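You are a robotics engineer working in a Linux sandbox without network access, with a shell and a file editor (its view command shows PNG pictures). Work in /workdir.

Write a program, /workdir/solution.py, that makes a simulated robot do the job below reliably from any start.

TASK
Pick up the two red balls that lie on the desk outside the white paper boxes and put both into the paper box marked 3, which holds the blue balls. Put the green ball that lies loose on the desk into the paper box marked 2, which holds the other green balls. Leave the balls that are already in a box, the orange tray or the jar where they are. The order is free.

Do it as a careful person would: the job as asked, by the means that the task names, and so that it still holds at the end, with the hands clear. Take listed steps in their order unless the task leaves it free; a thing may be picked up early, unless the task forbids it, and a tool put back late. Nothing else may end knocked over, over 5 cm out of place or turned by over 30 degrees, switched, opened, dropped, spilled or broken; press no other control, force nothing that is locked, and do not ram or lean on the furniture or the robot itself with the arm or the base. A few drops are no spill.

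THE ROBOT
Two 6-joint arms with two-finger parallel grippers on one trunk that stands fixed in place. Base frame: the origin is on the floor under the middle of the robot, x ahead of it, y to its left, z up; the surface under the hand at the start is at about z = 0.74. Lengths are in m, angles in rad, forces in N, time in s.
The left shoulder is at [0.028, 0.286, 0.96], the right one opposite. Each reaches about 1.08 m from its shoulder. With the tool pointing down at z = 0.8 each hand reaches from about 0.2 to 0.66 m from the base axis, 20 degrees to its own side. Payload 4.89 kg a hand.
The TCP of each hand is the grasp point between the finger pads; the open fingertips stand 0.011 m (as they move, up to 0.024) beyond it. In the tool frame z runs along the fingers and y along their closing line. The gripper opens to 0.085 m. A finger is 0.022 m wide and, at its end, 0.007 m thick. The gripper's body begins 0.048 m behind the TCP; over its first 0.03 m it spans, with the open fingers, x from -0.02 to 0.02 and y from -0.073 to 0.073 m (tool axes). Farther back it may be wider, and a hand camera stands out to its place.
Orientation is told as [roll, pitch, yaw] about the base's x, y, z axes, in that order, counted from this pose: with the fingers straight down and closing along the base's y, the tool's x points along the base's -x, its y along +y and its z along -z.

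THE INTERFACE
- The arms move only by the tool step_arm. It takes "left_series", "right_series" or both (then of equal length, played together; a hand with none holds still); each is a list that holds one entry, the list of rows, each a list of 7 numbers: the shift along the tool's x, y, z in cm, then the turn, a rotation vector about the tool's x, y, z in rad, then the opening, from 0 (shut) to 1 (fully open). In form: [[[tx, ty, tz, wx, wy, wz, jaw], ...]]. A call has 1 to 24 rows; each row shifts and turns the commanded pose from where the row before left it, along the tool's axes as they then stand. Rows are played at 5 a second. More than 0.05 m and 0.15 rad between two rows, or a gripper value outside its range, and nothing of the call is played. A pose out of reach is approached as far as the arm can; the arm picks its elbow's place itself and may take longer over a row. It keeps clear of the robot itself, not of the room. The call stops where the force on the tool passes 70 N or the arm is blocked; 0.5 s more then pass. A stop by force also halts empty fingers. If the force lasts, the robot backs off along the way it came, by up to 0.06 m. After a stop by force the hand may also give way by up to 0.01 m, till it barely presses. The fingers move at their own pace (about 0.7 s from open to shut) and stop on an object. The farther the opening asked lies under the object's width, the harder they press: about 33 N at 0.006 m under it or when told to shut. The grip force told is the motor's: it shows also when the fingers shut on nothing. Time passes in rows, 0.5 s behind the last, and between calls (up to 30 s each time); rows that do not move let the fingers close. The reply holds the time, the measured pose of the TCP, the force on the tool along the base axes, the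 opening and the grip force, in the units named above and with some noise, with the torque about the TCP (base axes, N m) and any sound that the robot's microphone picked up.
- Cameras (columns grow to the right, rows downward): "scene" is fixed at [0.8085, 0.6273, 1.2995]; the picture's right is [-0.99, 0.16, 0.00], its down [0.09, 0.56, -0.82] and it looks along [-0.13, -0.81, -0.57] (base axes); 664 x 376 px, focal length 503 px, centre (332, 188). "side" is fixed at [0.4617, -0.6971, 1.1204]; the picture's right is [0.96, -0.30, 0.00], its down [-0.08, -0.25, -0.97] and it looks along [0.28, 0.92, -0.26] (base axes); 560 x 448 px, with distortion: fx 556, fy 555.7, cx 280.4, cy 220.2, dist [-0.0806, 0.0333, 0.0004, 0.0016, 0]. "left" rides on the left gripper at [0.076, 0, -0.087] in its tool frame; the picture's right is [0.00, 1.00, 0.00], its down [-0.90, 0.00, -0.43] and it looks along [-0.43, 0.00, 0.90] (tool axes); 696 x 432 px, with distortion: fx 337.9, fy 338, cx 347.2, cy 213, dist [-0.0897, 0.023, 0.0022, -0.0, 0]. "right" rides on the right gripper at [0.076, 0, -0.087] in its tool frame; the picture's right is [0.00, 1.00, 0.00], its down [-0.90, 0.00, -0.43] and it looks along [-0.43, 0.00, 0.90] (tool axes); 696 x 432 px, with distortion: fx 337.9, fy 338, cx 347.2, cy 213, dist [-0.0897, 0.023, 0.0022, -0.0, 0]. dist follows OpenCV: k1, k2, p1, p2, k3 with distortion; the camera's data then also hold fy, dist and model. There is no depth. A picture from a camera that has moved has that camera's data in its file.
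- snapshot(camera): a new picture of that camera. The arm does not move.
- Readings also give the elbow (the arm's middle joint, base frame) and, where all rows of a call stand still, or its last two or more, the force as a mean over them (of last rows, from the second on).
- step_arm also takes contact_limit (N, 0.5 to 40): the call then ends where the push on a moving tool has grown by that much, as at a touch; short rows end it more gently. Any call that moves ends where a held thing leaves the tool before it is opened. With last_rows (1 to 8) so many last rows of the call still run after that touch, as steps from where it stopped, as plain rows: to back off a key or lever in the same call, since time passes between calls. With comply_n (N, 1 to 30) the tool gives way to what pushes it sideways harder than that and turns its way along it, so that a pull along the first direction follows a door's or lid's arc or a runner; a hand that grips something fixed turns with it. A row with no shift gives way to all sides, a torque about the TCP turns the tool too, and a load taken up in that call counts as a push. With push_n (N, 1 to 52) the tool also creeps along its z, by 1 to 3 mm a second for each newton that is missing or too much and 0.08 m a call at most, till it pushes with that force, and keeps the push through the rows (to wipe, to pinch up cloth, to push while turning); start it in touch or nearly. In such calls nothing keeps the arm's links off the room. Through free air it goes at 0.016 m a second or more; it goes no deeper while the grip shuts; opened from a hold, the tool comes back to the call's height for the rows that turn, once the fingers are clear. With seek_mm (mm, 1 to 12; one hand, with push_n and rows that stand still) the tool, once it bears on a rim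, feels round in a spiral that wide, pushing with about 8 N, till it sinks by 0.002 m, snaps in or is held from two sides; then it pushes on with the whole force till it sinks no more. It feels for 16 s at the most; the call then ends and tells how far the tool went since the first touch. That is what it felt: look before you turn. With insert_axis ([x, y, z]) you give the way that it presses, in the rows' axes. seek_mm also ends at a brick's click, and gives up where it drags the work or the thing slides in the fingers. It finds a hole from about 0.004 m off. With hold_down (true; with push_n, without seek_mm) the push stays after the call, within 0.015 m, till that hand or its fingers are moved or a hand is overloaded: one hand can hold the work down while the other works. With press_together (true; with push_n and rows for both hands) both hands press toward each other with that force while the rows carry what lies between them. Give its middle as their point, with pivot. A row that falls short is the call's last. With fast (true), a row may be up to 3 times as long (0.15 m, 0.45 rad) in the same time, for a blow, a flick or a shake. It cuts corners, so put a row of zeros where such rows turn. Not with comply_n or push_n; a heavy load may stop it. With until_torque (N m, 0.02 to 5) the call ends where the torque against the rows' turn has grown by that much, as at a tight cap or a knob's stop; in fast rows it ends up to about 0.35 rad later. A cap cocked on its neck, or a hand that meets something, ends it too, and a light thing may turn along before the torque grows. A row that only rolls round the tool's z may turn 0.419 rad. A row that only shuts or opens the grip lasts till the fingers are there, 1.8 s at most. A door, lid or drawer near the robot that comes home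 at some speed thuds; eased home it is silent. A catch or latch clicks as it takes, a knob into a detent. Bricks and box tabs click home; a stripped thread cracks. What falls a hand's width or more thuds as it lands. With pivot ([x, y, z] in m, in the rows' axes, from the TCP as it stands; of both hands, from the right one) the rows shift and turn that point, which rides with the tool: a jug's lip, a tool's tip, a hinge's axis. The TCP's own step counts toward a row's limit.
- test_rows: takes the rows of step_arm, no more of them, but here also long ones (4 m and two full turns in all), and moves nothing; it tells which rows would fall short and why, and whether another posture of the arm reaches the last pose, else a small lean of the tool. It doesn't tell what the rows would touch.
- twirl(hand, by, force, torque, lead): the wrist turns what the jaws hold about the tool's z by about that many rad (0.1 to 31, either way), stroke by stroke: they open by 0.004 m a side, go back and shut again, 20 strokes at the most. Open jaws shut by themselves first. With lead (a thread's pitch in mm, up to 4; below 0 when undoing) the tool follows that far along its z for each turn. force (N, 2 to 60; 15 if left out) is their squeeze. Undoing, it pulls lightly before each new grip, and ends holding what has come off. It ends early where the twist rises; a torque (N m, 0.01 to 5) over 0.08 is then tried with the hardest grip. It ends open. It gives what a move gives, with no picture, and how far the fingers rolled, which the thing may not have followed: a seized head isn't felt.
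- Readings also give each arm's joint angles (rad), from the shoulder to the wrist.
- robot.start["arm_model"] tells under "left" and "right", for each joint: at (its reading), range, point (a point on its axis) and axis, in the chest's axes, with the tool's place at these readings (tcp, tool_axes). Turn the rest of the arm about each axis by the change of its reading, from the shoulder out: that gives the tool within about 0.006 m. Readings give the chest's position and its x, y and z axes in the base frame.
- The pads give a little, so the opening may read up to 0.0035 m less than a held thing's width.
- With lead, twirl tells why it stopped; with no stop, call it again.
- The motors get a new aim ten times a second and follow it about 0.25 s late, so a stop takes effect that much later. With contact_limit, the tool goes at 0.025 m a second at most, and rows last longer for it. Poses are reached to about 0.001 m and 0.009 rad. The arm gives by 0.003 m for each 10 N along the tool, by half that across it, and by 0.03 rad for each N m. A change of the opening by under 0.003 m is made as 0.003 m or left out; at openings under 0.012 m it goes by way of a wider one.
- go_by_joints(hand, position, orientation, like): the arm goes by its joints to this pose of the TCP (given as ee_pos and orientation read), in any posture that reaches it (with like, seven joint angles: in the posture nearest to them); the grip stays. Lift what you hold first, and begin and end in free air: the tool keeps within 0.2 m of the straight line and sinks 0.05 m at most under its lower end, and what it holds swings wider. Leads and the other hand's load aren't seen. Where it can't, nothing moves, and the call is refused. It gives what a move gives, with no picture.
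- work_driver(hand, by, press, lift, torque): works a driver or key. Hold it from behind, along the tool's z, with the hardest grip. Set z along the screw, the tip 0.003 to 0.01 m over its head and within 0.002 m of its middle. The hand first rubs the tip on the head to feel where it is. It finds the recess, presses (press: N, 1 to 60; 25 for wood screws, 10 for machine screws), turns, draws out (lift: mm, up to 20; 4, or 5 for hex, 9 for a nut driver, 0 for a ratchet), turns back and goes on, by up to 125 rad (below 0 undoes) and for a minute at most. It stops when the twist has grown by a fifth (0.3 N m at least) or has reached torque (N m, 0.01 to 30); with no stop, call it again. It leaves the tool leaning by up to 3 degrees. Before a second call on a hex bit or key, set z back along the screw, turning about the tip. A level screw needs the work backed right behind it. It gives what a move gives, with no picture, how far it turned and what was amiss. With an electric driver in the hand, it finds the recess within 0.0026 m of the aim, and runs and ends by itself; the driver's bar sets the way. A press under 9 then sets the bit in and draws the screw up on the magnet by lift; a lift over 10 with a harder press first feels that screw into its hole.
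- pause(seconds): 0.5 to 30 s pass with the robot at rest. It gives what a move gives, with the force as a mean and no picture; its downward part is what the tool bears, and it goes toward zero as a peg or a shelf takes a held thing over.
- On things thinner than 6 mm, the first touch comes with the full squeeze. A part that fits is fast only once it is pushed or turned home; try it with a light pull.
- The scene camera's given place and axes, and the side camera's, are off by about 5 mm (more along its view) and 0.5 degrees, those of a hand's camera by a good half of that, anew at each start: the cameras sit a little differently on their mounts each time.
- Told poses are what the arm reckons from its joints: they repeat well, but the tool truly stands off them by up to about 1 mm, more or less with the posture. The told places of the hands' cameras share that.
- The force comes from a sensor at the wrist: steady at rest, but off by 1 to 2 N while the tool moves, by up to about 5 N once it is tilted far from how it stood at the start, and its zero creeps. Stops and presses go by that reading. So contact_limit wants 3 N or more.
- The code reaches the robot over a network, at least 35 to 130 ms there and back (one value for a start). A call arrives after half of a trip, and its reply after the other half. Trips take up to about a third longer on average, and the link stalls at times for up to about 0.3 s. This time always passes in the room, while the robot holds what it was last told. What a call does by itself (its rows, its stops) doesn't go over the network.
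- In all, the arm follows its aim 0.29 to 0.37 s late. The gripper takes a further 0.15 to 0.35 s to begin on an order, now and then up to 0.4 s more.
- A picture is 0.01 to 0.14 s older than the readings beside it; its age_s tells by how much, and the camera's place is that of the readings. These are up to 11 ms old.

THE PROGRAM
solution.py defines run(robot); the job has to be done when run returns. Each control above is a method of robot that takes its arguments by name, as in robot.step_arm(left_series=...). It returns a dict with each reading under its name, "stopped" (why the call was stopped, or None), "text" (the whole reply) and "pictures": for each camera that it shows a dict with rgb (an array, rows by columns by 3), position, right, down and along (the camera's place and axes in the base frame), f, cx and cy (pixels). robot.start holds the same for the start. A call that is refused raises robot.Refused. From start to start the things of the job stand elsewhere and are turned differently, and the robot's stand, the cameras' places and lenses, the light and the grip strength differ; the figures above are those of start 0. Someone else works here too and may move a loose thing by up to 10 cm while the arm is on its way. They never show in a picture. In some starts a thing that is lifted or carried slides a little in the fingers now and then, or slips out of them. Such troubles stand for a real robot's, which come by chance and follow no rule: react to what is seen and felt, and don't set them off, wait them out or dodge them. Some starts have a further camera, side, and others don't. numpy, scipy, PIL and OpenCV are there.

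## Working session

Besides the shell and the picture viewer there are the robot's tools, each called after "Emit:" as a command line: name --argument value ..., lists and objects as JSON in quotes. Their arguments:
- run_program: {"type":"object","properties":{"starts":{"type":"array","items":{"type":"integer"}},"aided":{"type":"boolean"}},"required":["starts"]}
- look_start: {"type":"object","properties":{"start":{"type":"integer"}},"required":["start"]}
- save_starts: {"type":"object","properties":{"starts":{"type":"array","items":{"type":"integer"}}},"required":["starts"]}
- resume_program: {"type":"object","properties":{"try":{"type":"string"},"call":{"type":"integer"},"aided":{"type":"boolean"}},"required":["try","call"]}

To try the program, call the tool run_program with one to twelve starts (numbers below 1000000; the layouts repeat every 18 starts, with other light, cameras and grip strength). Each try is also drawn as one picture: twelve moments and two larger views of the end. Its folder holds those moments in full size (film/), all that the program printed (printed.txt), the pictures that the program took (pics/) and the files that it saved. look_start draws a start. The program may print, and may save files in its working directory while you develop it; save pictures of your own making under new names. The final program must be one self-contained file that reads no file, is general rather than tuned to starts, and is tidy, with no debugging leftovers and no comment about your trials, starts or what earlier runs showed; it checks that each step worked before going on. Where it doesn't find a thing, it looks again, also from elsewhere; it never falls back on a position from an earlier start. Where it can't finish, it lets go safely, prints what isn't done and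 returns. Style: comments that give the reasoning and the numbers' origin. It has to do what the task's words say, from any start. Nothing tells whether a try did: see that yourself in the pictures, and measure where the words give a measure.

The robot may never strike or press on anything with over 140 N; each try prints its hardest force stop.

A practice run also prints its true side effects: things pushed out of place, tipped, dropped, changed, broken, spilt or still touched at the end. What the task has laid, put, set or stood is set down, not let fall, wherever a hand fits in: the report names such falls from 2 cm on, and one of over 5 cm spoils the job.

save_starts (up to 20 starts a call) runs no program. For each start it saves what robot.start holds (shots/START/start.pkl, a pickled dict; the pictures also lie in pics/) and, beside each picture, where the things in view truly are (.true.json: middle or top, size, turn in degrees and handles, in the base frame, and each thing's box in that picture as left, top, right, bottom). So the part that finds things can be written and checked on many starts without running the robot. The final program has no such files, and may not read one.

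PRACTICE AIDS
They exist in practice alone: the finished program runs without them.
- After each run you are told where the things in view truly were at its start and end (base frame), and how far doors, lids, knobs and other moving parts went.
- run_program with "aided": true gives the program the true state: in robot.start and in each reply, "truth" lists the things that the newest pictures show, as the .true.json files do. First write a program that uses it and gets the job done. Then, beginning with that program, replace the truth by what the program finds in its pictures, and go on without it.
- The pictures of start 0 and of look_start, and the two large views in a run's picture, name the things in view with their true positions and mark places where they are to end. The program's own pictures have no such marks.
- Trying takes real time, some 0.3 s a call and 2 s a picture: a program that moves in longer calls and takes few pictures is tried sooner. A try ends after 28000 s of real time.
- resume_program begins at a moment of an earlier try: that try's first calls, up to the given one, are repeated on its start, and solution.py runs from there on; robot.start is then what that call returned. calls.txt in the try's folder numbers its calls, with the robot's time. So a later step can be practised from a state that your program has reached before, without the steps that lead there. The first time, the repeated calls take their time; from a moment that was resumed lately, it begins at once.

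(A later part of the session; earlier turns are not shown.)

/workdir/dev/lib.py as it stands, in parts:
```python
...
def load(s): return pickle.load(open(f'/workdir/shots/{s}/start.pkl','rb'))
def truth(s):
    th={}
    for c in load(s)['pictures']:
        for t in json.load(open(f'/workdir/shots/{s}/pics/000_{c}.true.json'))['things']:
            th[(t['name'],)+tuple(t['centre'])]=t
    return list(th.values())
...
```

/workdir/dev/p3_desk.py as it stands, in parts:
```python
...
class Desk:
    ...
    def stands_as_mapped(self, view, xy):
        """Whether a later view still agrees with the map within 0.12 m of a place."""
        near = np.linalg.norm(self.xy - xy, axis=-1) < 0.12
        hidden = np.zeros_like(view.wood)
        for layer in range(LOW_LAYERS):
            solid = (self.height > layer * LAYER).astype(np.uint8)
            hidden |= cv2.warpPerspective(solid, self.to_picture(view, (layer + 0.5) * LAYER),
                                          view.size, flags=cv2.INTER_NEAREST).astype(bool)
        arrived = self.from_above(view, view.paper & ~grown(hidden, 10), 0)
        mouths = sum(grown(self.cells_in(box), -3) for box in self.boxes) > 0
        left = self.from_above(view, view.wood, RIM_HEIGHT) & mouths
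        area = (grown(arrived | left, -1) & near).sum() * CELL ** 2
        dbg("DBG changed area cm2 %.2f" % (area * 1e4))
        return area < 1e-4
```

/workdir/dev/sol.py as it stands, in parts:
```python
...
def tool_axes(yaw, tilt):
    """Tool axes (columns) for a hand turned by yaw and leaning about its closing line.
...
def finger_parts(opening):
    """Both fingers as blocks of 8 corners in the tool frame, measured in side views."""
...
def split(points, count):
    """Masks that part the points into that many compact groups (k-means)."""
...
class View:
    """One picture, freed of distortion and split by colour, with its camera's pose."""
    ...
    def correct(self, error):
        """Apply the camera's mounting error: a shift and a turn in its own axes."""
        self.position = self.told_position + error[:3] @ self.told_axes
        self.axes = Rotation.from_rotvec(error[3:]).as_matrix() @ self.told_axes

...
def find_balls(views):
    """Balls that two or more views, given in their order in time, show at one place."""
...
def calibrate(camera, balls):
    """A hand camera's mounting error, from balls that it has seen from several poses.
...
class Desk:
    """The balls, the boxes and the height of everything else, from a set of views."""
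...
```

Emit:
run_program --starts '[38,39,40,41,42,44,48,49,50,52]'

```text
start 38: the program ran to its end; ended at 209 s after 103 calls; force stops 0; side effects: none; picture: runs/007_start38/film.png
truly, at the start (base frame, m): ball middle [0.784, -0.089, 0.748], turned 59.0 degrees; paper box middle [0.886, 0.128, 0.764], turned -135.0 degrees; ball middle [0.783, -0.054, 0.748], turned -11.0 degrees; ball middle [0.864, 0.018, 0.748], turned -28.0 degrees; paper box middle [0.723, 0.063, 0.764], turned -155.0 degrees; large gear wheel middle [0.622, -0.385, 0.825], turned -90.0 degrees; plastic bag middle [0.634, -0.424, 0.886]; ball middle [0.642, -0.09, 0.749], turned -90.0 degrees; paper box middle [0.674, -0.094, 0.763], turned -145.0 degrees; insulating tape roll middle [0.663, -0.252, 0.749], turned -90.0 degrees; whiteboard marker middle [0.692, -0.321, 0.749], turned -76.0 degrees; small gear wheel middle [0.687, -0.418, 0.825], turned -90.0 degrees; small model wheel middle [0.725, -0.403, 0.831], turned -90.0 degrees; pen button middle [0.604, 0.097, 0.745], slid to -0.0 (shut 0.0, open 0.006); ballpoint pen middle [0.659, 0.113, 0.745], turned 108.0 degrees; three-hole strut middle [0.752, -0.406, 0.826], turned -86.0 degrees
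truly, at the end (base frame, m): ball middle [0.862, 0.142, 0.749], turned 164.0 degrees; paper box middle [0.886, 0.128, 0.764], turned -135.0 degrees; ball middle [0.898, 0.109, 0.749], turned 44.0 degrees; ball middle [0.722, 0.057, 0.749], turned -28.0 degrees; paper box middle [0.723, 0.063, 0.764], turned -155.0 degrees; plastic bag middle [0.634, -0.424, 0.886]; large gear wheel middle [0.622, -0.385, 0.825], turned -90.0 degrees; small gear wheel middle [0.687, -0.418, 0.825], turned -90.0 degrees; small model wheel middle [0.725, -0.403, 0.831], turned -90.0 degrees; five-hole strut middle [0.644, -0.543, 0.826], turned 4.0 degrees; joining pin middle [0.743, -0.362, 0.824], turned 70.0 degrees; five-hole strut middle [0.645, -0.559, 0.826], turned 7.0 degrees; three-hole strut middle [0.752, -0.406, 0.826], turned -86.0 degrees; sorting tray middle [0.727, -0.528, 0.84], turned -86.0 degrees; five-hole strut middle [0.646, -0.575, 0.826], turned 10.0 degrees; square axle middle [0.792, -0.4, 0.834], turned -154.0 degrees
truly, parts that move: pen button slides from 0 (shut) to 6 (open) mm: -0 at the start, -0 to -0 on the way, -0 at the end; grave key slides from 0 (shut) to 3 (open) mm: -0 at the start, -0 to -0 on the way, -0 at the end; escape key slides from 0 (shut) to 3 (open) mm: -0 at the start, -0 to -0 on the way, -0 at the end

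start 39: the program ran to its end; ended at 211 s after 102 calls; force stops 0; side effects: none; picture: runs/007_start39/film.png
truly, at the start (base frame, m): ball middle [0.832, -0.04, 0.748], turned -90.0 degrees; paper box middle [0.836, 0.128, 0.764], turned -135.0 degrees; ball middle [0.743, -0.059, 0.748], turned 19.0 degrees; ball middle [0.812, 0.006, 0.748], turned 154.0 degrees; paper box middle [0.673, 0.063, 0.764], turned -155.0 degrees; plastic bag middle [0.584, -0.424, 0.886]; large gear wheel middle [0.572, -0.385, 0.825], turned -90.0 degrees; joining pin middle [0.675, -0.372, 0.824], turned 24.0 degrees; small gear wheel middle [0.637, -0.418, 0.825], turned -90.0 degrees; joining pin middle [0.693, -0.362, 0.824], turned 70.0 degrees; small model wheel middle [0.675, -0.403, 0.831], turned -90.0 degrees; insulating tape roll middle [0.613, -0.252, 0.749], turned -90.0 degrees; three-hole strut middle [0.702, -0.406, 0.826], turned -86.0 degrees; whiteboard marker middle [0.642, -0.321, 0.749], turned -76.0 degrees; three-hole strut middle [0.738, -0.379, 0.826], turned -8.0 degrees; pen button middle [0.554, 0.097, 0.745], slid to -0.0 (shut 0.0, open 0.006)
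truly, at the end (base frame, m): ball middle [0.819, 0.149, 0.749], turned -93.0 degrees; paper box middle [0.836, 0.128, 0.764], turned -135.0 degrees; ball middle [0.857, 0.112, 0.749], turned 19.0 degrees; ball middle [0.676, 0.056, 0.749], turned 154.0 degrees; paper box middle [0.673, 0.063, 0.764], turned -155.0 degrees; plastic bag middle [0.584, -0.424, 0.886]; large gear wheel middle [0.572, -0.385, 0.825], turned -90.0 degrees; small gear wheel middle [0.637, -0.418, 0.825], turned -90.0 degrees; small model wheel middle [0.675, -0.403, 0.831], turned -90.0 degrees; joining pin middle [0.675, -0.372, 0.824], turned 24.0 degrees; joining pin middle [0.693, -0.362, 0.824], turned 70.0 degrees; three-hole strut middle [0.702, -0.406, 0.826], turned -86.0 degrees; five-hole strut middle [0.594, -0.543, 0.826], turned 4.0 degrees; sorting tray middle [0.677, -0.528, 0.84], turned -86.0 degrees; square axle middle [0.742, -0.4, 0.834], turned -154.0 degrees; five-hole strut middle [0.595, -0.559, 0.826], turned 7.0 degrees
truly, parts that move: pen button slides from 0 (shut) to 6 (open) mm: -0 at the start, -0 to -0 on the way, -0 at the end; escape key slides from 0 (shut) to 3 (open) mm: -0 at the start, -0 to -0 on the way, -0 at the end; grave key slides from 0 (shut) to 3 (open) mm: -0 at the start, -0 to -0 on the way, -0 at the end; control key slides from 0 (shut) to 3 (open) mm: -0 at the start, -0 to -0 on the way, -0 at the end; function key slides from 0 (shut) to 3 (open) mm: -0 at the start, -0 to -0 on the way, -0 at the end; alt key slides from 0 (shut) to 3 (open) mm: -0 at the start, -0 to -0 on the way, -0 at the end; shift key slides from 0 (shut) to 3 (open) mm: -0 at the start, -0 to -0 on the way, -0 at the end; letter z key slides from 0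 (shut) to 3 (open) mm: -0 at the start, -0 to -0 on the way, -0 at the end

start 40: the program ran to its end; ended at 205 s after 100 calls; force stops 0; side effects: none; picture: runs/007_start40/film.png
truly, at the start (base frame, m): ball middle [0.775, -0.152, 0.748], turned -109.0 degrees; paper box middle [0.836, 0.078, 0.764], turned -135.0 degrees; ball middle [0.808, -0.129, 0.748], turned 15.0 degrees; ball middle [0.79, -0.056, 0.748], turned 27.0 degrees; paper box middle [0.673, 0.013, 0.764], turned -155.0 degrees; plastic bag middle [0.584, -0.474, 0.886]; joining pin middle [0.693, -0.412, 0.824], turned 70.0 degrees; joining pin middle [0.675, -0.422, 0.824], turned 24.0 degrees; small model wheel middle [0.675, -0.453, 0.831], turned -90.0 degrees; three-hole strut middle [0.738, -0.429, 0.826], turned -8.0 degrees; joining pin middle [0.756, -0.434, 0.832], turned -35.0 degrees; square axle middle [0.742, -0.45, 0.834], turned -154.0 degrees; joining pin middle [0.727, -0.443, 0.824], turned -161.0 degrees; square axle middle [0.769, -0.437, 0.833], turned 90.0 degrees; three-hole strut middle [0.702, -0.456, 0.826], turned -86.0 degrees; axle collar middle [0.752, -0.441, 0.827], turned -90.0 degrees
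truly, at the end (base frame, m): ball middle [0.852, 0.061, 0.749], turned -156.0 degrees; paper box middle [0.836, 0.078, 0.764], turned -135.0 degrees; ball middle [0.816, 0.097, 0.749], turned 42.0 degrees; ball middle [0.671, 0.008, 0.749], turned 28.0 degrees; paper box middle [0.673, 0.013, 0.764], turned -155.0 degrees; plastic bag middle [0.584, -0.474, 0.886]; large gear wheel middle [0.572, -0.435, 0.825], turned -90.0 degrees; small gear wheel middle [0.637, -0.468, 0.825], turned -90.0 degrees; joining pin middle [0.675, -0.422, 0.824], turned 24.0 degrees; small model wheel middle [0.675, -0.453, 0.831], turned -90.0 degrees; joining pin middle [0.693, -0.412, 0.824], turned 70.0 degrees; three-hole strut middle [0.702, -0.456, 0.826], turned -86.0 degrees; three-hole strut middle [0.738, -0.429, 0.826], turned -8.0 degrees; square axle middle [0.742, -0.45, 0.834], turned -154.0 degrees; joining pin middle [0.738, -0.461, 0.829], turned 6.0 degrees; joining pin middle [0.756, -0.434, 0.832], turned -35.0 degrees
truly, parts that move: pen button slides from 0 (shut) to 6 (open) mm: -0 at the start, -0 to -0 on the way, -0 at the end; escape key slides from 0 (shut) to 3 (open) mm: -0 at the start, -0 to -0 on the way, -0 at the end; grave key slides from 0 (shut) to 3 (open) mm: -0 at the start, -0 to -0 on the way, -0 at the end; monitor input button slides from 0 (shut) to 1 (open) mm: -0 at the start, -0 to -0 on the way, -0 at the end; tab key slides from 0 (shut) to 3 (open) mm: -0 at the start, -0 to -0 on the way, -0 at the end

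start 41: the program ran to its end; ended at 212 s after 102 calls; force stops 0; side effects: none; picture: runs/007_start41/film.png
truly, at the start (base frame, m): ball middle [0.929, -0.118, 0.748], turned 12.0 degrees; paper box middle [0.836, 0.078, 0.764], turned -135.0 degrees; ball middle [0.845, -0.104, 0.748], turned 122.0 degrees; ball middle [0.805, -0.053, 0.748], turned -2.0 degrees; paper box middle [0.673, 0.013, 0.764], turned -155.0 degrees; plastic bag middle [0.584, -0.474, 0.886]; large gear wheel middle [0.572, -0.435, 0.825], turned -90.0 degrees; paper box middle [0.624, -0.144, 0.763], turned -145.0 degrees; ball middle [0.592, -0.14, 0.749], turned -90.0 degrees; insulating tape roll middle [0.613, -0.302, 0.749], turned -90.0 degrees; ballpoint pen middle [0.609, 0.063, 0.745], turned 108.0 degrees; ball middle [0.682, 0.031, 0.749], turned -90.0 degrees; small gear wheel middle [0.637, -0.468, 0.825], turned -90.0 degrees; small model wheel middle [0.675, -0.453, 0.831], turned -90.0 degrees; ball middle [0.847, 0.094, 0.749], turned -90.0 degrees; ball middle [0.826, 0.073, 0.749], turned -90.0 degrees
truly, at the end (base frame, m): ball middle [0.813, 0.095, 0.749], turned -50.0 degrees; paper box middle [0.836, 0.078, 0.764], turned -135.0 degrees; ball middle [0.849, 0.06, 0.749], turned 126.0 degrees; ball middle [0.674, 0.008, 0.749], turned -2.0 degrees; paper box middle [0.673, 0.013, 0.764], turned -155.0 degrees; plastic bag middle [0.584, -0.474, 0.886]; large gear wheel middle [0.572, -0.435, 0.825], turned -90.0 degrees; small gear wheel middle [0.637, -0.468, 0.825], turned -90.0 degrees; joining pin middle [0.675, -0.422, 0.824], turned 24.0 degrees; small model wheel middle [0.675, -0.453, 0.831], turned -90.0 degrees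; sorting tray middle [0.677, -0.578, 0.84], turned -86.0 degrees; five-hole strut middle [0.594, -0.593, 0.826], turned 4.0 degrees; whiteboard marker middle [0.642, -0.371, 0.749], turned -76.0 degrees; insulating tape roll middle [0.613, -0.302, 0.749], turned -90.0 degrees; five-hole strut middle [0.595, -0.609, 0.826], turned 7.0 degrees; five-hole strut middle [0.596, -0.625, 0.826], turned 10.0 degrees
truly, parts that move: monitor input button slides from 0 (shut) to 1 (open) mm: -0 at the start, -0 to -0 on the way, -0 at the end; monitor dimmer button slides from 0 (shut) to 1 (open) mm: -0 at the start, -0 to -0 on the way, -0 at the end; control key slides from 0 (shut) to 3 (open) mm: -0 at the start, -0 to -0 on the way, -0 at the end; function key slides from 0 (shut) to 3 (open) mm: -0 at the start, -0 to -0 on the way, -0 at the end; pen button slides from 0 (shut) to 6 (open) mm: -0 at the start, -0 to -0 on the way, -0 at the end; escape key slides from 0 (shut) to 3 (open) mm: -0 at the start, -0 to -0 on the way, -0 at the end; monitor brighter button slides from 0 (shut) to 1 (open) mm: -0 at the start, -0 to -0 on the way, -0 at the end; grave key slides from 0 (shut) to 3 (open) mm: -0 at the start, -0 to -0 on the way, -0 at the end

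start 42: the program ran to its end; ended at 210 s after 101 calls; force stops 0; side effects: none; picture: runs/007_start42/film.png
truly, at the start (base frame, m): ball middle [0.942, 0.063, 0.748], turned -88.0 degrees; paper box middle [0.836, 0.029, 0.764], turned -135.0 degrees; ball middle [0.867, -0.179, 0.748], turned -135.0 degrees; ball middle [0.737, -0.15, 0.748], turned 72.0 degrees; paper box middle [0.673, -0.037, 0.764], turned -155.0 degrees; joining pin middle [0.693, -0.462, 0.824], turned 70.0 degrees; joining pin middle [0.675, -0.472, 0.824], turned 24.0 degrees; plastic bag middle [0.584, -0.524, 0.886]; small model wheel middle [0.675, -0.503, 0.831], turned -90.0 degrees; three-hole strut middle [0.738, -0.479, 0.826], turned -8.0 degrees; joining pin middle [0.756, -0.484, 0.832], turned -35.0 degrees; three-hole strut middle [0.702, -0.506, 0.826], turned -86.0 degrees; large gear wheel middle [0.572, -0.485, 0.825], turned -90.0 degrees; square axle middle [0.742, -0.5, 0.834], turned -154.0 degrees; axle collar middle [0.752, -0.491, 0.827], turned -90.0 degrees; small gear wheel middle [0.637, -0.518, 0.825], turned -90.0 degrees
truly, at the end (base frame, m): ball middle [0.817, 0.054, 0.749], turned -153.0 degrees; paper box middle [0.836, 0.029, 0.764], turned -135.0 degrees; ball middle [0.851, 0.011, 0.749], turned -80.0 degrees; ball middle [0.676, -0.042, 0.749], turned 70.0 degrees; paper box middle [0.673, -0.037, 0.764], turned -155.0 degrees; plastic bag middle [0.584, -0.524, 0.886]; large gear wheel middle [0.572, -0.485, 0.825], turned -90.0 degrees; joining pin middle [0.675, -0.472, 0.824], turned 24.0 degrees; small gear wheel middle [0.637, -0.518, 0.825], turned -90.0 degrees; joining pin middle [0.693, -0.462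, 0.824], turned 70.0 degrees; small model wheel middle [0.675, -0.503, 0.831], turned -90.0 degrees; three-hole strut middle [0.702, -0.506, 0.826], turned -86.0 degrees; three-hole strut middle [0.738, -0.479, 0.826], turned -8.0 degrees; square axle middle [0.742, -0.5, 0.834], turned -154.0 degrees; insulating tape roll middle [0.613, -0.352, 0.749], turned -90.0 degrees; joining pin middle [0.756, -0.484, 0.832], turned -35.0 degrees
truly, parts that move: pen button slides from 0 (shut) to 6 (open) mm: -0 at the start, -0 to -0 on the way, -0 at the end; monitor input button slides from 0 (shut) to 1 (open) mm: -0 at the start, -0 to -0 on the way, -0 at the end; escape key slides from 0 (shut) to 3 (open) mm: -0 at the start, -0 to -0 on the way, -0 at the end; grave key slides from 0 (shut) to 3 (open) mm: -0 at the start, -0 to -0 on the way, -0 at the end; tab key slides from 0 (shut) to 3 (open) mm: -0 at the start, -0 to -0 on the way, -0 at the end; one key slides from 0 (shut) to 3 (open) mm: -0 at the start, -0 to -0 on the way, -0 at the end

start 44: the program ran to its end; ended at 210 s after 102 calls; force stops 0; side effects: none; picture: runs/007_start44/film.png
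truly, at the start (base frame, m): ball middle [0.81, -0.059, 0.748], turned 70.0 degrees; paper box middle [0.836, 0.078, 0.764], turned -135.0 degrees; ball middle [0.778, -0.173, 0.748], turned -83.0 degrees; ball middle [0.852, -0.103, 0.748], turned 127.0 degrees; paper box middle [0.673, 0.013, 0.764], turned -155.0 degrees; plastic bag middle [0.584, -0.474, 0.886]; small model wheel middle [0.675, -0.453, 0.831], turned -90.0 degrees; joining pin middle [0.693, -0.412, 0.824], turned 70.0 degrees; joining pin middle [0.675, -0.422, 0.824], turned 24.0 degrees; square axle middle [0.742, -0.45, 0.834], turned -154.0 degrees; three-hole strut middle [0.702, -0.456, 0.826], turned -86.0 degrees; three-hole strut middle [0.738, -0.429, 0.826], turned -8.0 degrees; joining pin middle [0.756, -0.434, 0.832], turned -35.0 degrees; joining pin middle [0.727, -0.443, 0.824], turned -161.0 degrees; joining pin middle [0.738, -0.461, 0.829], turned 6.0 degrees; joining pin middle [0.757, -0.454, 0.832], turned -169.0 degrees
truly, at the end (base frame, m): ball middle [0.856, 0.062, 0.749], turned 72.0 degrees; paper box middle [0.836, 0.078, 0.764], turned -135.0 degrees; ball middle [0.814, 0.099, 0.749], turned -115.0 degrees; ball middle [0.671, 0.01, 0.749], turned 125.0 degrees; paper box middle [0.673, 0.013, 0.764], turned -155.0 degrees; plastic bag middle [0.584, -0.474, 0.886]; large gear wheel middle [0.572, -0.435, 0.825], turned -90.0 degrees; small gear wheel middle [0.637, -0.468, 0.825], turned -90.0 degrees; joining pin middle [0.675, -0.422, 0.824], turned 24.0 degrees; small model wheel middle [0.675, -0.453, 0.831], turned -90.0 degrees; sorting tray middle [0.677, -0.578, 0.84], turned -86.0 degrees; five-hole strut middle [0.594, -0.593, 0.826],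 turned 4.0 degrees; whiteboard marker middle [0.642, -0.371, 0.749], turned -76.0 degrees; insulating tape roll middle [0.613, -0.302, 0.749], turned -90.0 degrees; five-hole strut middle [0.595, -0.609, 0.826], turned 7.0 degrees; five-hole strut middle [0.596, -0.625, 0.826], turned 10.0 degrees
truly, parts that move: pen button slides from 0 (shut) to 6 (open) mm: -0 at the start, -0 to -0 on the way, -0 at the end; monitor input button slides from 0 (shut) to 1 (open) mm: -0 at the start, -0 to -0 on the way, -0 at the end; escape key slides from 0 (shut) to 3 (open) mm: -0 at the start, -0 to -0 on the way, -0 at the end; grave key slides from 0 (shut) to 3 (open) mm: -0 at the start, -0 to -0 on the way, -0 at the end; control key slides from 0 (shut) to 3 (open) mm: -0 at the start, -0 to -0 on the way, -0 at the end; function key slides from 0 (shut) to 3 (open) mm: -0 at the start, -0 to -0 on the way, -0 at the end; tab key slides from 0 (shut) to 3 (open) mm: -0 at the start, -0 to -0 on the way, -0 at the end; caps lock key slides from 0 (shut) to 3 (open) mm: -0 at the start, -0 to -0 on the way, -0 at the end

start 48: the program ran to its end; ended at 221 s after 101 calls; force stops 0; side effects: none; picture: runs/007_start48/film.png
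truly, at the start (base frame, m): ball middle [0.792, -0.178, 0.748], turned 160.0 degrees; paper box middle [0.886, 0.079, 0.764], turned -135.0 degrees; ball middle [0.882, -0.09, 0.748], turned -32.0 degrees; ball middle [0.793, -0.118, 0.748], turned 28.0 degrees; paper box middle [0.723, 0.013, 0.764], turned -155.0 degrees; plastic bag middle [0.634, -0.474, 0.886]; large gear wheel middle [0.622, -0.435, 0.825], turned -90.0 degrees; small gear wheel middle [0.687, -0.468, 0.825], turned -90.0 degrees; joining pin middle [0.725, -0.422, 0.824], turned 24.0 degrees; small model wheel middle [0.725, -0.453, 0.831], turned -90.0 degrees; joining pin middle [0.743, -0.412, 0.824], turned 70.0 degrees; three-hole strut middle [0.752, -0.456, 0.826], turned -86.0 degrees; three-hole strut middle [0.788, -0.429, 0.826], turned -8.0 degrees; square axle middle [0.792, -0.45, 0.834], turned -154.0 degrees; joining pin middle [0.806, -0.434, 0.832], turned -35.0 degrees; axle collar middle [0.802, -0.441, 0.827], turned -90.0 degrees
truly, at the end (base frame, m): ball middle [0.895, 0.062, 0.749], turned 164.0 degrees; paper box middle [0.886, 0.079, 0.764], turned -135.0 degrees; ball middle [0.861, 0.099, 0.749], turned -36.0 degrees; ball middle [0.723, 0.007, 0.749], turned 24.0 degrees; paper box middle [0.723, 0.013, 0.764], turned -155.0 degrees; plastic bag middle [0.634, -0.474, 0.886]; large gear wheel middle [0.622, -0.435, 0.825], turned -90.0 degrees; whiteboard marker middle [0.692, -0.371, 0.749], turned -76.0 degrees; sorting tray middle [0.727, -0.578, 0.84], turned -86.0 degrees; insulating tape roll middle [0.663, -0.302, 0.749], turned -90.0 degrees; parts tub middle [0.727, -0.578, 0.805], turned -86.0 degrees; ball middle [0.642, -0.139, 0.749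], turned -90.0 degrees; paper box middle [0.674, -0.144, 0.763], turned -145.0 degrees; control key middle [0.858, -0.375, 0.759], slid to -0.0 (shut 0.0, open 0.003); function key middle [0.868, -0.395, 0.759], slid to -0.0 (shut 0.0, open 0.003); folded desk sign middle [0.856, -0.28, 0.77], turned -159.0 degrees
truly, parts that move: pen button slides from 0 (shut) to 6 (open) mm: -0 at the start, -0 to -0 on the way, -0 at the end; grave key slides from 0 (shut) to 3 (open) mm: -0 at the start, -0 to -0 on the way, -0 at the end; escape key slides from 0 (shut) to 3 (open) mm: -0 at the start, -0 to -0 on the way, -0 at the end; control key slides from 0 (shut) to 3 (open) mm: -0 at the start, -0 to -0 on the way, -0 at the end; function key slides from 0 (shut) to 3 (open) mm: -0 at the start, -0 to -0 on the way, -0 at the end; tab key slides from 0 (shut) to 3 (open) mm: -0 at the start, -0 to -0 on the way, -0 at the end; caps lock key slides from 0 (shut) to 3 (open) mm: -0 at the start, -0 to -0 on the way, -0 at the end

start 49: the program ran to its end; ended at 206 s after 100 calls; force stops 0; side effects: none; picture: runs/007_start49/film.png
truly, at the start (base frame, m): ball middle [0.8, -0.143, 0.748], turned 115.0 degrees; paper box middle [0.886, 0.078, 0.764], turned -135.0 degrees; ball middle [0.842, -0.117, 0.748], turned 75.0 degrees; ball middle [0.741, 0.119, 0.748], turned 88.0 degrees; paper box middle [0.723, 0.013, 0.764], turned -155.0 degrees; plastic bag middle [0.634, -0.474, 0.886]; large gear wheel middle [0.622, -0.435, 0.825], turned -90.0 degrees; joining pin middle [0.725, -0.422, 0.824], turned 24.0 degrees; joining pin middle [0.743, -0.412, 0.824], turned 70.0 degrees; small model wheel middle [0.725, -0.453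, 0.831], turned -90.0 degrees; small gear wheel middle [0.687, -0.468, 0.825], turned -90.0 degrees; three-hole strut middle [0.752, -0.456, 0.826], turned -86.0 degrees; insulating tape roll middle [0.663, -0.302, 0.749], turned -90.0 degrees; three-hole strut middle [0.788, -0.429, 0.826], turned -8.0 degrees; square axle middle [0.792, -0.45, 0.834], turned -154.0 degrees; joining pin middle [0.806, -0.434, 0.832], turned -35.0 degrees
truly, at the end (base frame, m): ball middle [0.907, 0.063, 0.749], turned 82.0 degrees; paper box middle [0.886, 0.078, 0.764], turned -135.0 degrees; ball middle [0.863, 0.099, 0.749], turned 73.0 degrees; ball middle [0.724, 0.006, 0.749], turned 68.0 degrees; paper box middle [0.723, 0.013, 0.764], turned -155.0 degrees; plastic bag middle [0.634, -0.474, 0.886]; large gear wheel middle [0.622, -0.435, 0.825], turned -90.0 degrees; small gear wheel middle [0.687, -0.468, 0.825], turned -90.0 degrees; small model wheel middle [0.725, -0.453, 0.831], turned -90.0 degrees; square axle middle [0.792, -0.45, 0.834], turned -154.0 degrees; sorting tray middle [0.727, -0.578, 0.84], turned -86.0 degrees; whiteboard marker middle [0.692, -0.371, 0.749], turned -76.0 degrees; insulating tape roll middle [0.663, -0.302, 0.749], turned -90.0 degrees; four-hole strut middle [0.811, -0.465, 0.834], turned 7.0 degrees; parts tub middle [0.727, -0.578, 0.805], turned -86.0 degrees; marker cap middle [0.746, -0.359, 0.748], turned -76.0 degrees
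truly, parts that move: pen button slides from 0 (shut) to 6 (open) mm: -0 at the start, -0 to -0 on the way, -0 at the end; grave key slides from 0 (shut) to 3 (open) mm: -0 at the start, -0 to -0 on the way, -0 at the end

start 50: the program ran to its end; ended at 202 s after 100 calls; force stops 0; side effects: none; picture: runs/007_start50/film.png
truly, at the start (base frame, m): ball middle [0.869, -0.064, 0.748], turned 174.0 degrees; paper box middle [0.886, 0.078, 0.764], turned -135.0 degrees; ball middle [0.946, -0.121, 0.748], turned 169.0 degrees; ball middle [0.834, -0.056, 0.748], turned 3.0 degrees; paper box middle [0.723, 0.013, 0.764], turned -155.0 degrees; ballpoint pen middle [0.659, 0.063, 0.745], turned 108.0 degrees; pen button middle [0.604, 0.047, 0.745], slid to -0.0 (shut 0.0, open 0.006); ball middle [0.732, 0.031, 0.749], turned -90.0 degrees; ball middle [0.715, -0.016, 0.749], turned -90.0 degrees; plastic bag middle [0.634, -0.474, 0.886]; large gear wheel middle [0.622, -0.435, 0.825], turned -90.0 degrees; paper box middle [0.674, -0.144, 0.763], turned -145.0 degrees; ball middle [0.642, -0.14, 0.749], turned -90.0 degrees; insulating tape roll middle [0.663, -0.302, 0.749], turned -90.0 degrees; ball middle [0.876, 0.073, 0.749], turned -90.0 degrees; ball middle [0.897, 0.094, 0.749], turned -90.0 degrees
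truly, at the end (base frame, m): ball middle [0.9, 0.061, 0.749], turned 178.0 degrees; paper box middle [0.885, 0.079, 0.764], turned -135.0 degrees; ball middle [0.854, 0.066, 0.749], turned 169.0 degrees; ball middle [0.722, 0.008, 0.749], turned 58.0 degrees; paper box middle [0.723, 0.013, 0.764], turned -155.0 degrees; plastic bag middle [0.634, -0.474, 0.886]; large gear wheel middle [0.622, -0.435, 0.825], turned -90.0 degrees; sorting tray middle [0.727, -0.578, 0.84], turned -86.0 degrees; whiteboard marker middle [0.692, -0.371, 0.749], turned -76.0 degrees; insulating tape roll middle [0.663, -0.302, 0.749], turned -90.0 degrees; parts tub middle [0.727, -0.578, 0.805], turned -86.0 degrees; marker cap middle [0.746, -0.359, 0.748], turned -76.0 degrees; ball middle [0.642, -0.14, 0.749], turned -90.0 degrees; paper box middle [0.674, -0.144, 0.763], turned -145.0 degrees; control key middle [0.858, -0.375, 0.759], slid to -0.0 (shut 0.0, open 0.003); function key middle [0.868, -0.396, 0.759], slid to -0.0 (shut 0.0, open 0.003)
truly, parts that move: pen button slides from 0 (shut) to 6 (open) mm: -0 at the start, -0 to -0 on the way, -0 at the end; monitor input button slides from 0 (shut) to 1 (open) mm: -0 at the start, -0 to -0 on the way, -0 at the end; control key slides from 0 (shut) to 3 (open) mm: -0 at the start, -0 to -0 on the way, -0 at the end; function key slides from 0 (shut) to 3 (open) mm: -0 at the start, -0 to -0 on the way, -0 at the end; escape key slides from 0 (shut) to 3 (open) mm: -0 at the start, -0 to -0 on the way, -0 at the end; monitor dimmer button slides from 0 (shut) to 1 (open) mm: -0 at the start, -0 to -0 on the way, -0 at the end; grave key slides from 0 (shut) to 3 (open) mm: -0 at the start, -0 to -0 on the way, -0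 at the end; tab key slides from 0 (shut) to 3 (open) mm: -0 at the start, -0 to -0 on the way, -0 at the end

start 52: the program ran to its end; ended at 207 s after 101 calls; force stops 0; side effects: none; picture: runs/007_start52/film.png
truly, at the start (base frame, m): ball middle [0.81, -0.147, 0.748], turned 7.0 degrees; paper box middle [0.836, 0.029, 0.764], turned -135.0 degrees; ball middle [0.808, -0.107, 0.748], turned 9.0 degrees; ball middle [0.736, -0.157, 0.748], turned 63.0 degrees; paper box middle [0.673, -0.037, 0.764], turned -155.0 degrees; plastic bag middle [0.584, -0.524, 0.886]; large gear wheel middle [0.572, -0.485, 0.825], turned -90.0 degrees; joining pin middle [0.675, -0.472, 0.824], turned 24.0 degrees; insulating tape roll middle [0.613, -0.352, 0.749], turned -90.0 degrees; small gear wheel middle [0.637, -0.518, 0.825], turned -90.0 degrees; small model wheel middle [0.675, -0.503, 0.831], turned -90.0 degrees; paper box middle [0.624, -0.194, 0.763], turned -145.0 degrees; ball middle [0.592, -0.189, 0.749], turned -90.0 degrees; three-hole strut middle [0.702, -0.506, 0.826], turned -86.0 degrees; whiteboard marker middle [0.642, -0.421, 0.749], turned -76.0 degrees; marker cap middle [0.696, -0.408, 0.748], turned -76.0 degrees
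truly, at the end (base frame, m): ball middle [0.821, 0.054, 0.749], turned 12.0 degrees; paper box middle [0.836, 0.029, 0.764], turned -135.0 degrees; ball middle [0.85, 0.009, 0.749], turned 17.0 degrees; ball middle [0.674, -0.043, 0.749], turned 62.0 degrees; paper box middle [0.673, -0.037, 0.764], turned -155.0 degrees; plastic bag middle [0.584, -0.524, 0.886]; large gear wheel middle [0.572, -0.485, 0.825], turned -90.0 degrees; joining pin middle [0.675, -0.472, 0.824], turned 24.0 degrees; small gear wheel middle [0.637, -0.518, 0.825], turned -90.0 degrees; joining pin middle [0.693, -0.462, 0.824], turned 70.0 degrees; small model wheel middle [0.675, -0.503, 0.831], turned -90.0 degrees; three-hole strut middle [0.702, -0.506, 0.826], turned -86.0 degrees; three-hole strut middle [0.738, -0.479, 0.826], turned -8.0 degrees; square axle middle [0.742, -0.5, 0.834], turned -154.0 degrees; insulating tape roll middle [0.613, -0.352, 0.749], turned -90.0 degrees; joining pin middle [0.756, -0.484, 0.832], turned -35.0 degrees
truly, parts that move: pen button slides from 0 (shut) to 6 (open) mm: -0 at the start, -0 to -0 on the way, -0 at the end; grave key slides from 0 (shut) to 3 (open) mm: -0 at the start, -0 to -0 on the way, -0 at the end; escape key slides from 0 (shut) to 3 (open) mm: -0 at the start, -0 to -0 on the way, -0 at the end; tab key slides from 0 (shut) to 3 (open) mm: -0 at the start, -0 to -0 on the way, -0 at the end; control key slides from 0 (shut) to 3 (open) mm: -0 at the start, -0 to -0 on the way, -0 at the end; function key slides from 0 (shut) to 3 (open) mm: -0 at the start, -0 to -0 on the way, -0 at the end
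```

```bash
cd /workdir; grep -l SURPRISE runs/007*/log.txt; for s in 50; do echo == $s; grep -E "plan|changed|aim|SURPRISE|shut|touch|above|before|rL" runs/007_start$s/log.txt | sed 's/DBG //; s/stopped in row.*//; s/array//g' | tr '\n' '|' | sed 's/|plan/\nplan/g; s/changed area cm2/ch/g'; echo; done; grep -h "plan" runs/007*/log.txt | awk '{print $(NF-3)}' | tr '\n' ' '; echo; grep -h "changed" runs/007*/log.txt | awk '{print $NF}' | sort -n | tail -5
```

```text
== 50
[ 0.833 -0.009] [('r', 0.6406, -0.1395), ('rL', 0.8684, -0.0641), ('g', 0.7145, -0.0156), ('g', 0.7317, 0.0307), ('gL', 0.8336, -0.0562), ('b', 0.8761, 0.0732), ('b', 0.8975, 0.0942), ('rL', 0.9453, -0.121)] ['gg', 'bb', '']
plan green [ 0.834 -0.056] right y0.16 t0.00 room 12.0 y1.13 t0.00 room 7.5 [0.721 0.007 0.766]|ch 0.20|aim mm [([-0.8,  0.6])] [-1. -0.]|above [0.0012 0.0001 0.0058] [0.3 0.3 0.7]|touch [-0.0003  0.0007 -0.0018] [ 0.2 -0.4  1.5] |shut 0.015 40.5 [ 0.3 -0.2  0.9]|ch 0.00|above [ 0.0001 -0.0002  0.0063] [ 0.1 -0.7  0.6]|touch [ 0.0003 -0.0003 -0.0008] [0.7 0.  1.4] |before release 0.015|[ 0.833 -0.009] [('r', 0.6406, -0.1397), ('rL', 0.8682, -0.0642), ('rL', 0.9452, -0.121), ('g', 0.7144, -0.0157), ('g', 0.7216, 0.008), ('g', 0.7316, 0.0306), ('b', 0.8759, 0.0731), ('b', 0.8973, 0.0942)] ['ggg', 'bb', '']
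plan red [ 0.868 -0.064] left y-0.88 t-0.18 room 12.0 y-0.84 t0.00 room 6.2 [0.901 0.059 0.766]|ch 0.00|aim mm [([ 1.2, -0.1])] [1.  0.1]|above [-0.0012 -0.0005  0.0053] [0.2 0.9 0.4]|touch [ 0.0006  0.0003 -0.0019] [ 0.1 -0.3  1.2] |shut 0.0153 40.5 [ 0.4 -0.1  0.3]|ch 0.00|above [-0.0004 -0.0008  0.0063] [0.5 0.3 0.7]|touch [ 0.0005 -0.0002  0.001 ] [0.3 0.5 1.3] |before release 0.0153|[ 0.833 -0.009] [('r', 0.6409, -0.14), ('r', 0.9, 0.061), ('g', 0.7143, -0.0159), ('g', 0.7217, 0.0079), ('g', 0.7316, 0.0305), ('b', 0.8759, 0.0733), ('b', 0.8972, 0.0944), ('rL', 0.9455, -0.1208)] ['ggg', 'rbb', '']
plan red [ 0.946 -0.121] right y0.30 t-0.12 room 12.0 y0.29 t-0.06 room -1.0 [0.853 0.067 0.767]|ch 0.00|aim mm [([-1.2, -0.4])] [-0.7 -0.2]|above [0.0001 0.0001 0.0067] [ 0.  -0.4  1.3]|touch [-0.0001 -0.0005 -0.0018] [0.2 0.4 1.6] |shut 0.0153 41.1 [0.3 0.2 1.2]|ch 0.00|above [ 0.0012 -0.0004  0.0071] [ 0.2 -0.1  1.2]|touch [ 0.     -0.0013 -0.0003] [ 0.  -0.2  2.3] |before release 0.015|
7.2 6.2 3.0 7.5 6.2 3.5 7.9 6.2 3.5 7.9 6.2 3.5 [ 6.2 3.5 7.2 6.9 3.5 7.9 5.0 3.5 7.9 6.2 3.5 7.5 6.2 -1.0 [ 7.2 4.7 
0.32
0.48
0.48
0.48
0.56
```

```bash
cd /workdir/dev; ls ../runs/007_start50; cat > chk.py <<'E'
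import sys,re,glob,numpy as np,ast
from lib import *
for f in sorted(sum((glob.glob(f'/workdir/runs/{p}*/log.txt') for p in sys.argv[1:]),[])):
    s=int(re.search(r'start(\d+)',f).group(1))
    T=np.array([t['centre'][:2] for t in truth(s%18) if t['name']=='ball'])
    out=[]
    for l in open(f):
        m=re.match(r"DBG \[[^\]]*\] (\[.*\)\]) (\[.*\])",l)
        if m:
            B=ast.literal_eval(m.group(1))
            out.append(' '.join('%s%.0f'%(b[0][0],1e3*np.linalg.norm(T-b[1:],axis=1).min()) for b in B if b[0].endswith('L'))+' '+'/'.join(ast.literal_eval(m.group(2))))
    print(s,' | '.join(out))
E
python3 chk.py 006 007
```

```text
calls.txt
film
film.png
log.txt
pics
printed.txt
solution.py
1 r1 g0 r1 r/gg/bb/ | r1 r1 r/ggg/bb/ | r1 r/ggg/rbb/ |  r/ggg/rrbb/
10 r1 r1 g1 r/gg/bb/ | r1 r1 r/ggg/bb/ | r1 r/ggg/rbb/ |  r/ggg/rrbb/
11 r0 g0 r0 r/gg/bb/ | r0 r0 r/ggg/bb/ | r1 r/ggg/rbb/ |  r/ggg/rrbb/
15 r1 r1 g1 r/gg/bb/ | r1 r1 r/ggg/bb/ | r2 r/ggg/rbb/ |  r/ggg/rrbb/
7 g2 r2 r2 r/gg/bb/ | r2 r2 r/ggg/bb/ | r2 r/ggg/rbb/ |  r/ggg/rrbb/
9 r1 r1 g1 r/gg/bb/ | r1 r1 r/ggg/bb/ | r1 r/ggg/rbb/ |  r/ggg/rrbb/
38 r1 r1 g1 gg/bb/ | r1 r1 ggg/bb/ | r1 r/ggg/rbb/ |  ggg/rrbb/
39 r1 r1 g1 r/gg/bb/ | r2 r1 r/ggg/bb/ | r1 r/ggg/rbb/ |  r/ggg/rrbb/
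40 g1 r1 r2 r/gg/bb/ | r2 r2 r/ggg/bb/ | r2 r/ggg/rbb/ |  r/ggg/rrbb/
41 g1 r1 r1 r/gg/bb/ | r0 r1 r/ggg/bb/ | r0 r/ggg/rbb/ |  r/ggg/rrbb/
42 r1 g1 r2 r/gg/bb/ | r1 r2 r/ggg/bb/ | r1 r/ggg/rbb/ |  r/ggg/rrbb/
44 r1 r1 g1 r/gg/bb/ | r1 r1 r/ggg/bb/ | r1 r/ggg/rbb/ |  r/ggg/rrbb/
48 r1 r1 g1 r/gg/bb/ | r1 r1 r/ggg/bb/ | r1 r/ggg/rbb/ |  r/ggg/rrbb/
49 r1 g1 r2 r/gg/bb/ | r1 r1 r/ggg/bb/ | r1 r/ggg/rbb/ |  r/ggg/rrbb/
50 r1 g0 r1 gg/bb/ | r1 r1 ggg/bb/ | r1 ggg/rbb/ |  ggg/rrbb/
52 r1 r1 g2 r/gg/bb | r1 r1 r/ggg/bb | r1 r/ggg/rbb |  r/ggg/rrbb
```

```bash
cd /workdir/dev; cat ../runs/007_start50/pics/003_left.json | head -c 900; echo; ls ../runs/007_start50/pics | grep png | tr '\n' ' '; cat mo.py; cat > rp.py <<'E'
"""Replay helpers: views from a run folder."""
import json,glob,os,re,cv2,numpy as np,importlib,sys
import sol as S
from lib import load
CAM=np.array([[0,1,0],[-0.9,0,-0.43],[-0.43,0,0.9]],float)
def pic(f):
    p=json.load(open(f[:-4]+'.json')); p['rgb']=cv2.imread(f)[...,::-1].copy(); return p
def tool_of(p,s,name):
    st=load(s%18); q=st['pictures'][name]
    R=S.Rotation.from_euler('xyz',st[name+'_orientation']).as_matrix()@S.tool_axes(0,0)
    A0=np.array([q[k] for k in('right','down','along')]); A=np.array([p[k] for k in('right','down','along')])
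    C=A0@R; off=(np.array(q['position'])-st[name+'_ee_pos'])@R
    Rt=A.T@C
    return np.array(p['position'])-Rt@off,Rt
def view(f,opening=0.085):
    name=f[:-4].split('_')[-1]; s=int(re.search(r'start(\d+)',f).group(1)); p=pic(f)
    pos,R=tool_of(p,s,name)
    v=S.View(name,p,[part@R.T+pos for part in S.finger_parts(opening)]); v.rgb=p['rgb']; v.tcp=pos; v.file=f
    lens=np.array([[p["f"],0,p["cx"]],[0,p.get("fy",p["f"]),p["cy"]],[0,0,1]])
    v.und=cv2.remap(p['rgb'],*cv2.initUndistortRectifyMap(lens,np.array(p['dist']),None,v.lens,v.size,cv2.CV_32FC1),cv2.INTER_LINEAR)
    return v
def surveys(d):
    fs=[f for f in sorted(glob.glob(d+'/pics/*.png')) if not os.path.basename(f).startswith('000') and re.search('left|right',f)]
    out=[];cur=[]
    for f in fs:
        p=json.load(open(f[:-4]+'.json'))
        if p['position'][2]>1.03: cur.append(f)
        else: cur=[]
        if len(cur)==6: out.append(cur);cur=[]
    return out
def desk(fs,middle):
    V=[view(f) for f in fs]; b=S.find_balls(V)
    for n in('left','right'):
        e=S.calibrate(n,b)
        for v in V:
            if v.camera==n: v.correct(e)
    return S.Desk(V,np.array(middle)),V
def middle(d):
    for l in open(d+'/log.txt'):
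        m=re.match(r"DBG \[([^\]]*)\] \[",l)
        if m: return np.array(m.group(1).split(),float)
class Rob:
    def __init__(s,n): s.start=load(n%18)
E
cat > t7.py <<'E'
from rp import *
d='/workdir/runs/007_start50'
D,V=desk(surveys(d)[0],middle(d))
ims=[]
for v in V:
    im=v.und[...,::-1].copy(); m=im.copy(); m[v.paper]=(255,255,0); m[v.wood]=(0,90,0); m[~v.seen]=0
    ims.append(cv2.resize(cv2.addWeighted(im,.6,m,.4,0),None,fx=.7,fy=.7))
cv2.imwrite('a.png',np.vstack([np.hstack(ims[:3]),np.hstack(ims[3:])]))
print(len(D.boxes))
E
python3 t7.py
```

```text
{"position": [0.7006, 0.0409, 1.1166], "right": [-0.0, 1.0, 0.0016], "down": [0.9558, -0.0005, 0.2942], "along": [0.2942, 0.0015, -0.9558], "f": 337.9, "cx": 347.2, "cy": 213.0, "fy": 338.0, "dist": [-0.0897, 0.023, 0.0022, -0.0, 0], "model": "radial", "age_s": 0.029}
000_left.png 000_right.png 000_scene.png 000_side.png 003_left.png 006_left.png 008_left.png 012_right.png 015_right.png 017_right.png 021_right.png 026_right.png 030_right.png 041_right.png 043_right.png 046_right.png 050_left.png 052_left.png 055_left.png 058_left.png 063_left.png 067_left.png 077_left.png 079_left.png 082_left.png 085_right.png 088_right.png 090_right.png 093_right.png 098_right.png 101_right.png 111_right.png 113_right.png 115_right.png 119_left.png 121_left.png 123_left.png import sys,cv2,numpy as np,glob
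fs=sys.argv[2:]; n=int(sys.argv[1]); ims=[]
for f in fs:
    im=cv2.imread(f); im=cv2.resize(im,(696,432)) if im.shape[:2]!=(432,696) else im
    cv2.putText(im,'/'.join(f.split('/')[-3::2]),(5,15),0,0.5,(0,255,255),1); ims.append(im)
while len(ims)%n: ims.append(ims[0]*0)
cv2.imwrite('/workdir/dev/a.png',np.vstack([np.hstack(ims[i:i+n]) for i in range(0,len(ims),n)]))
3
```

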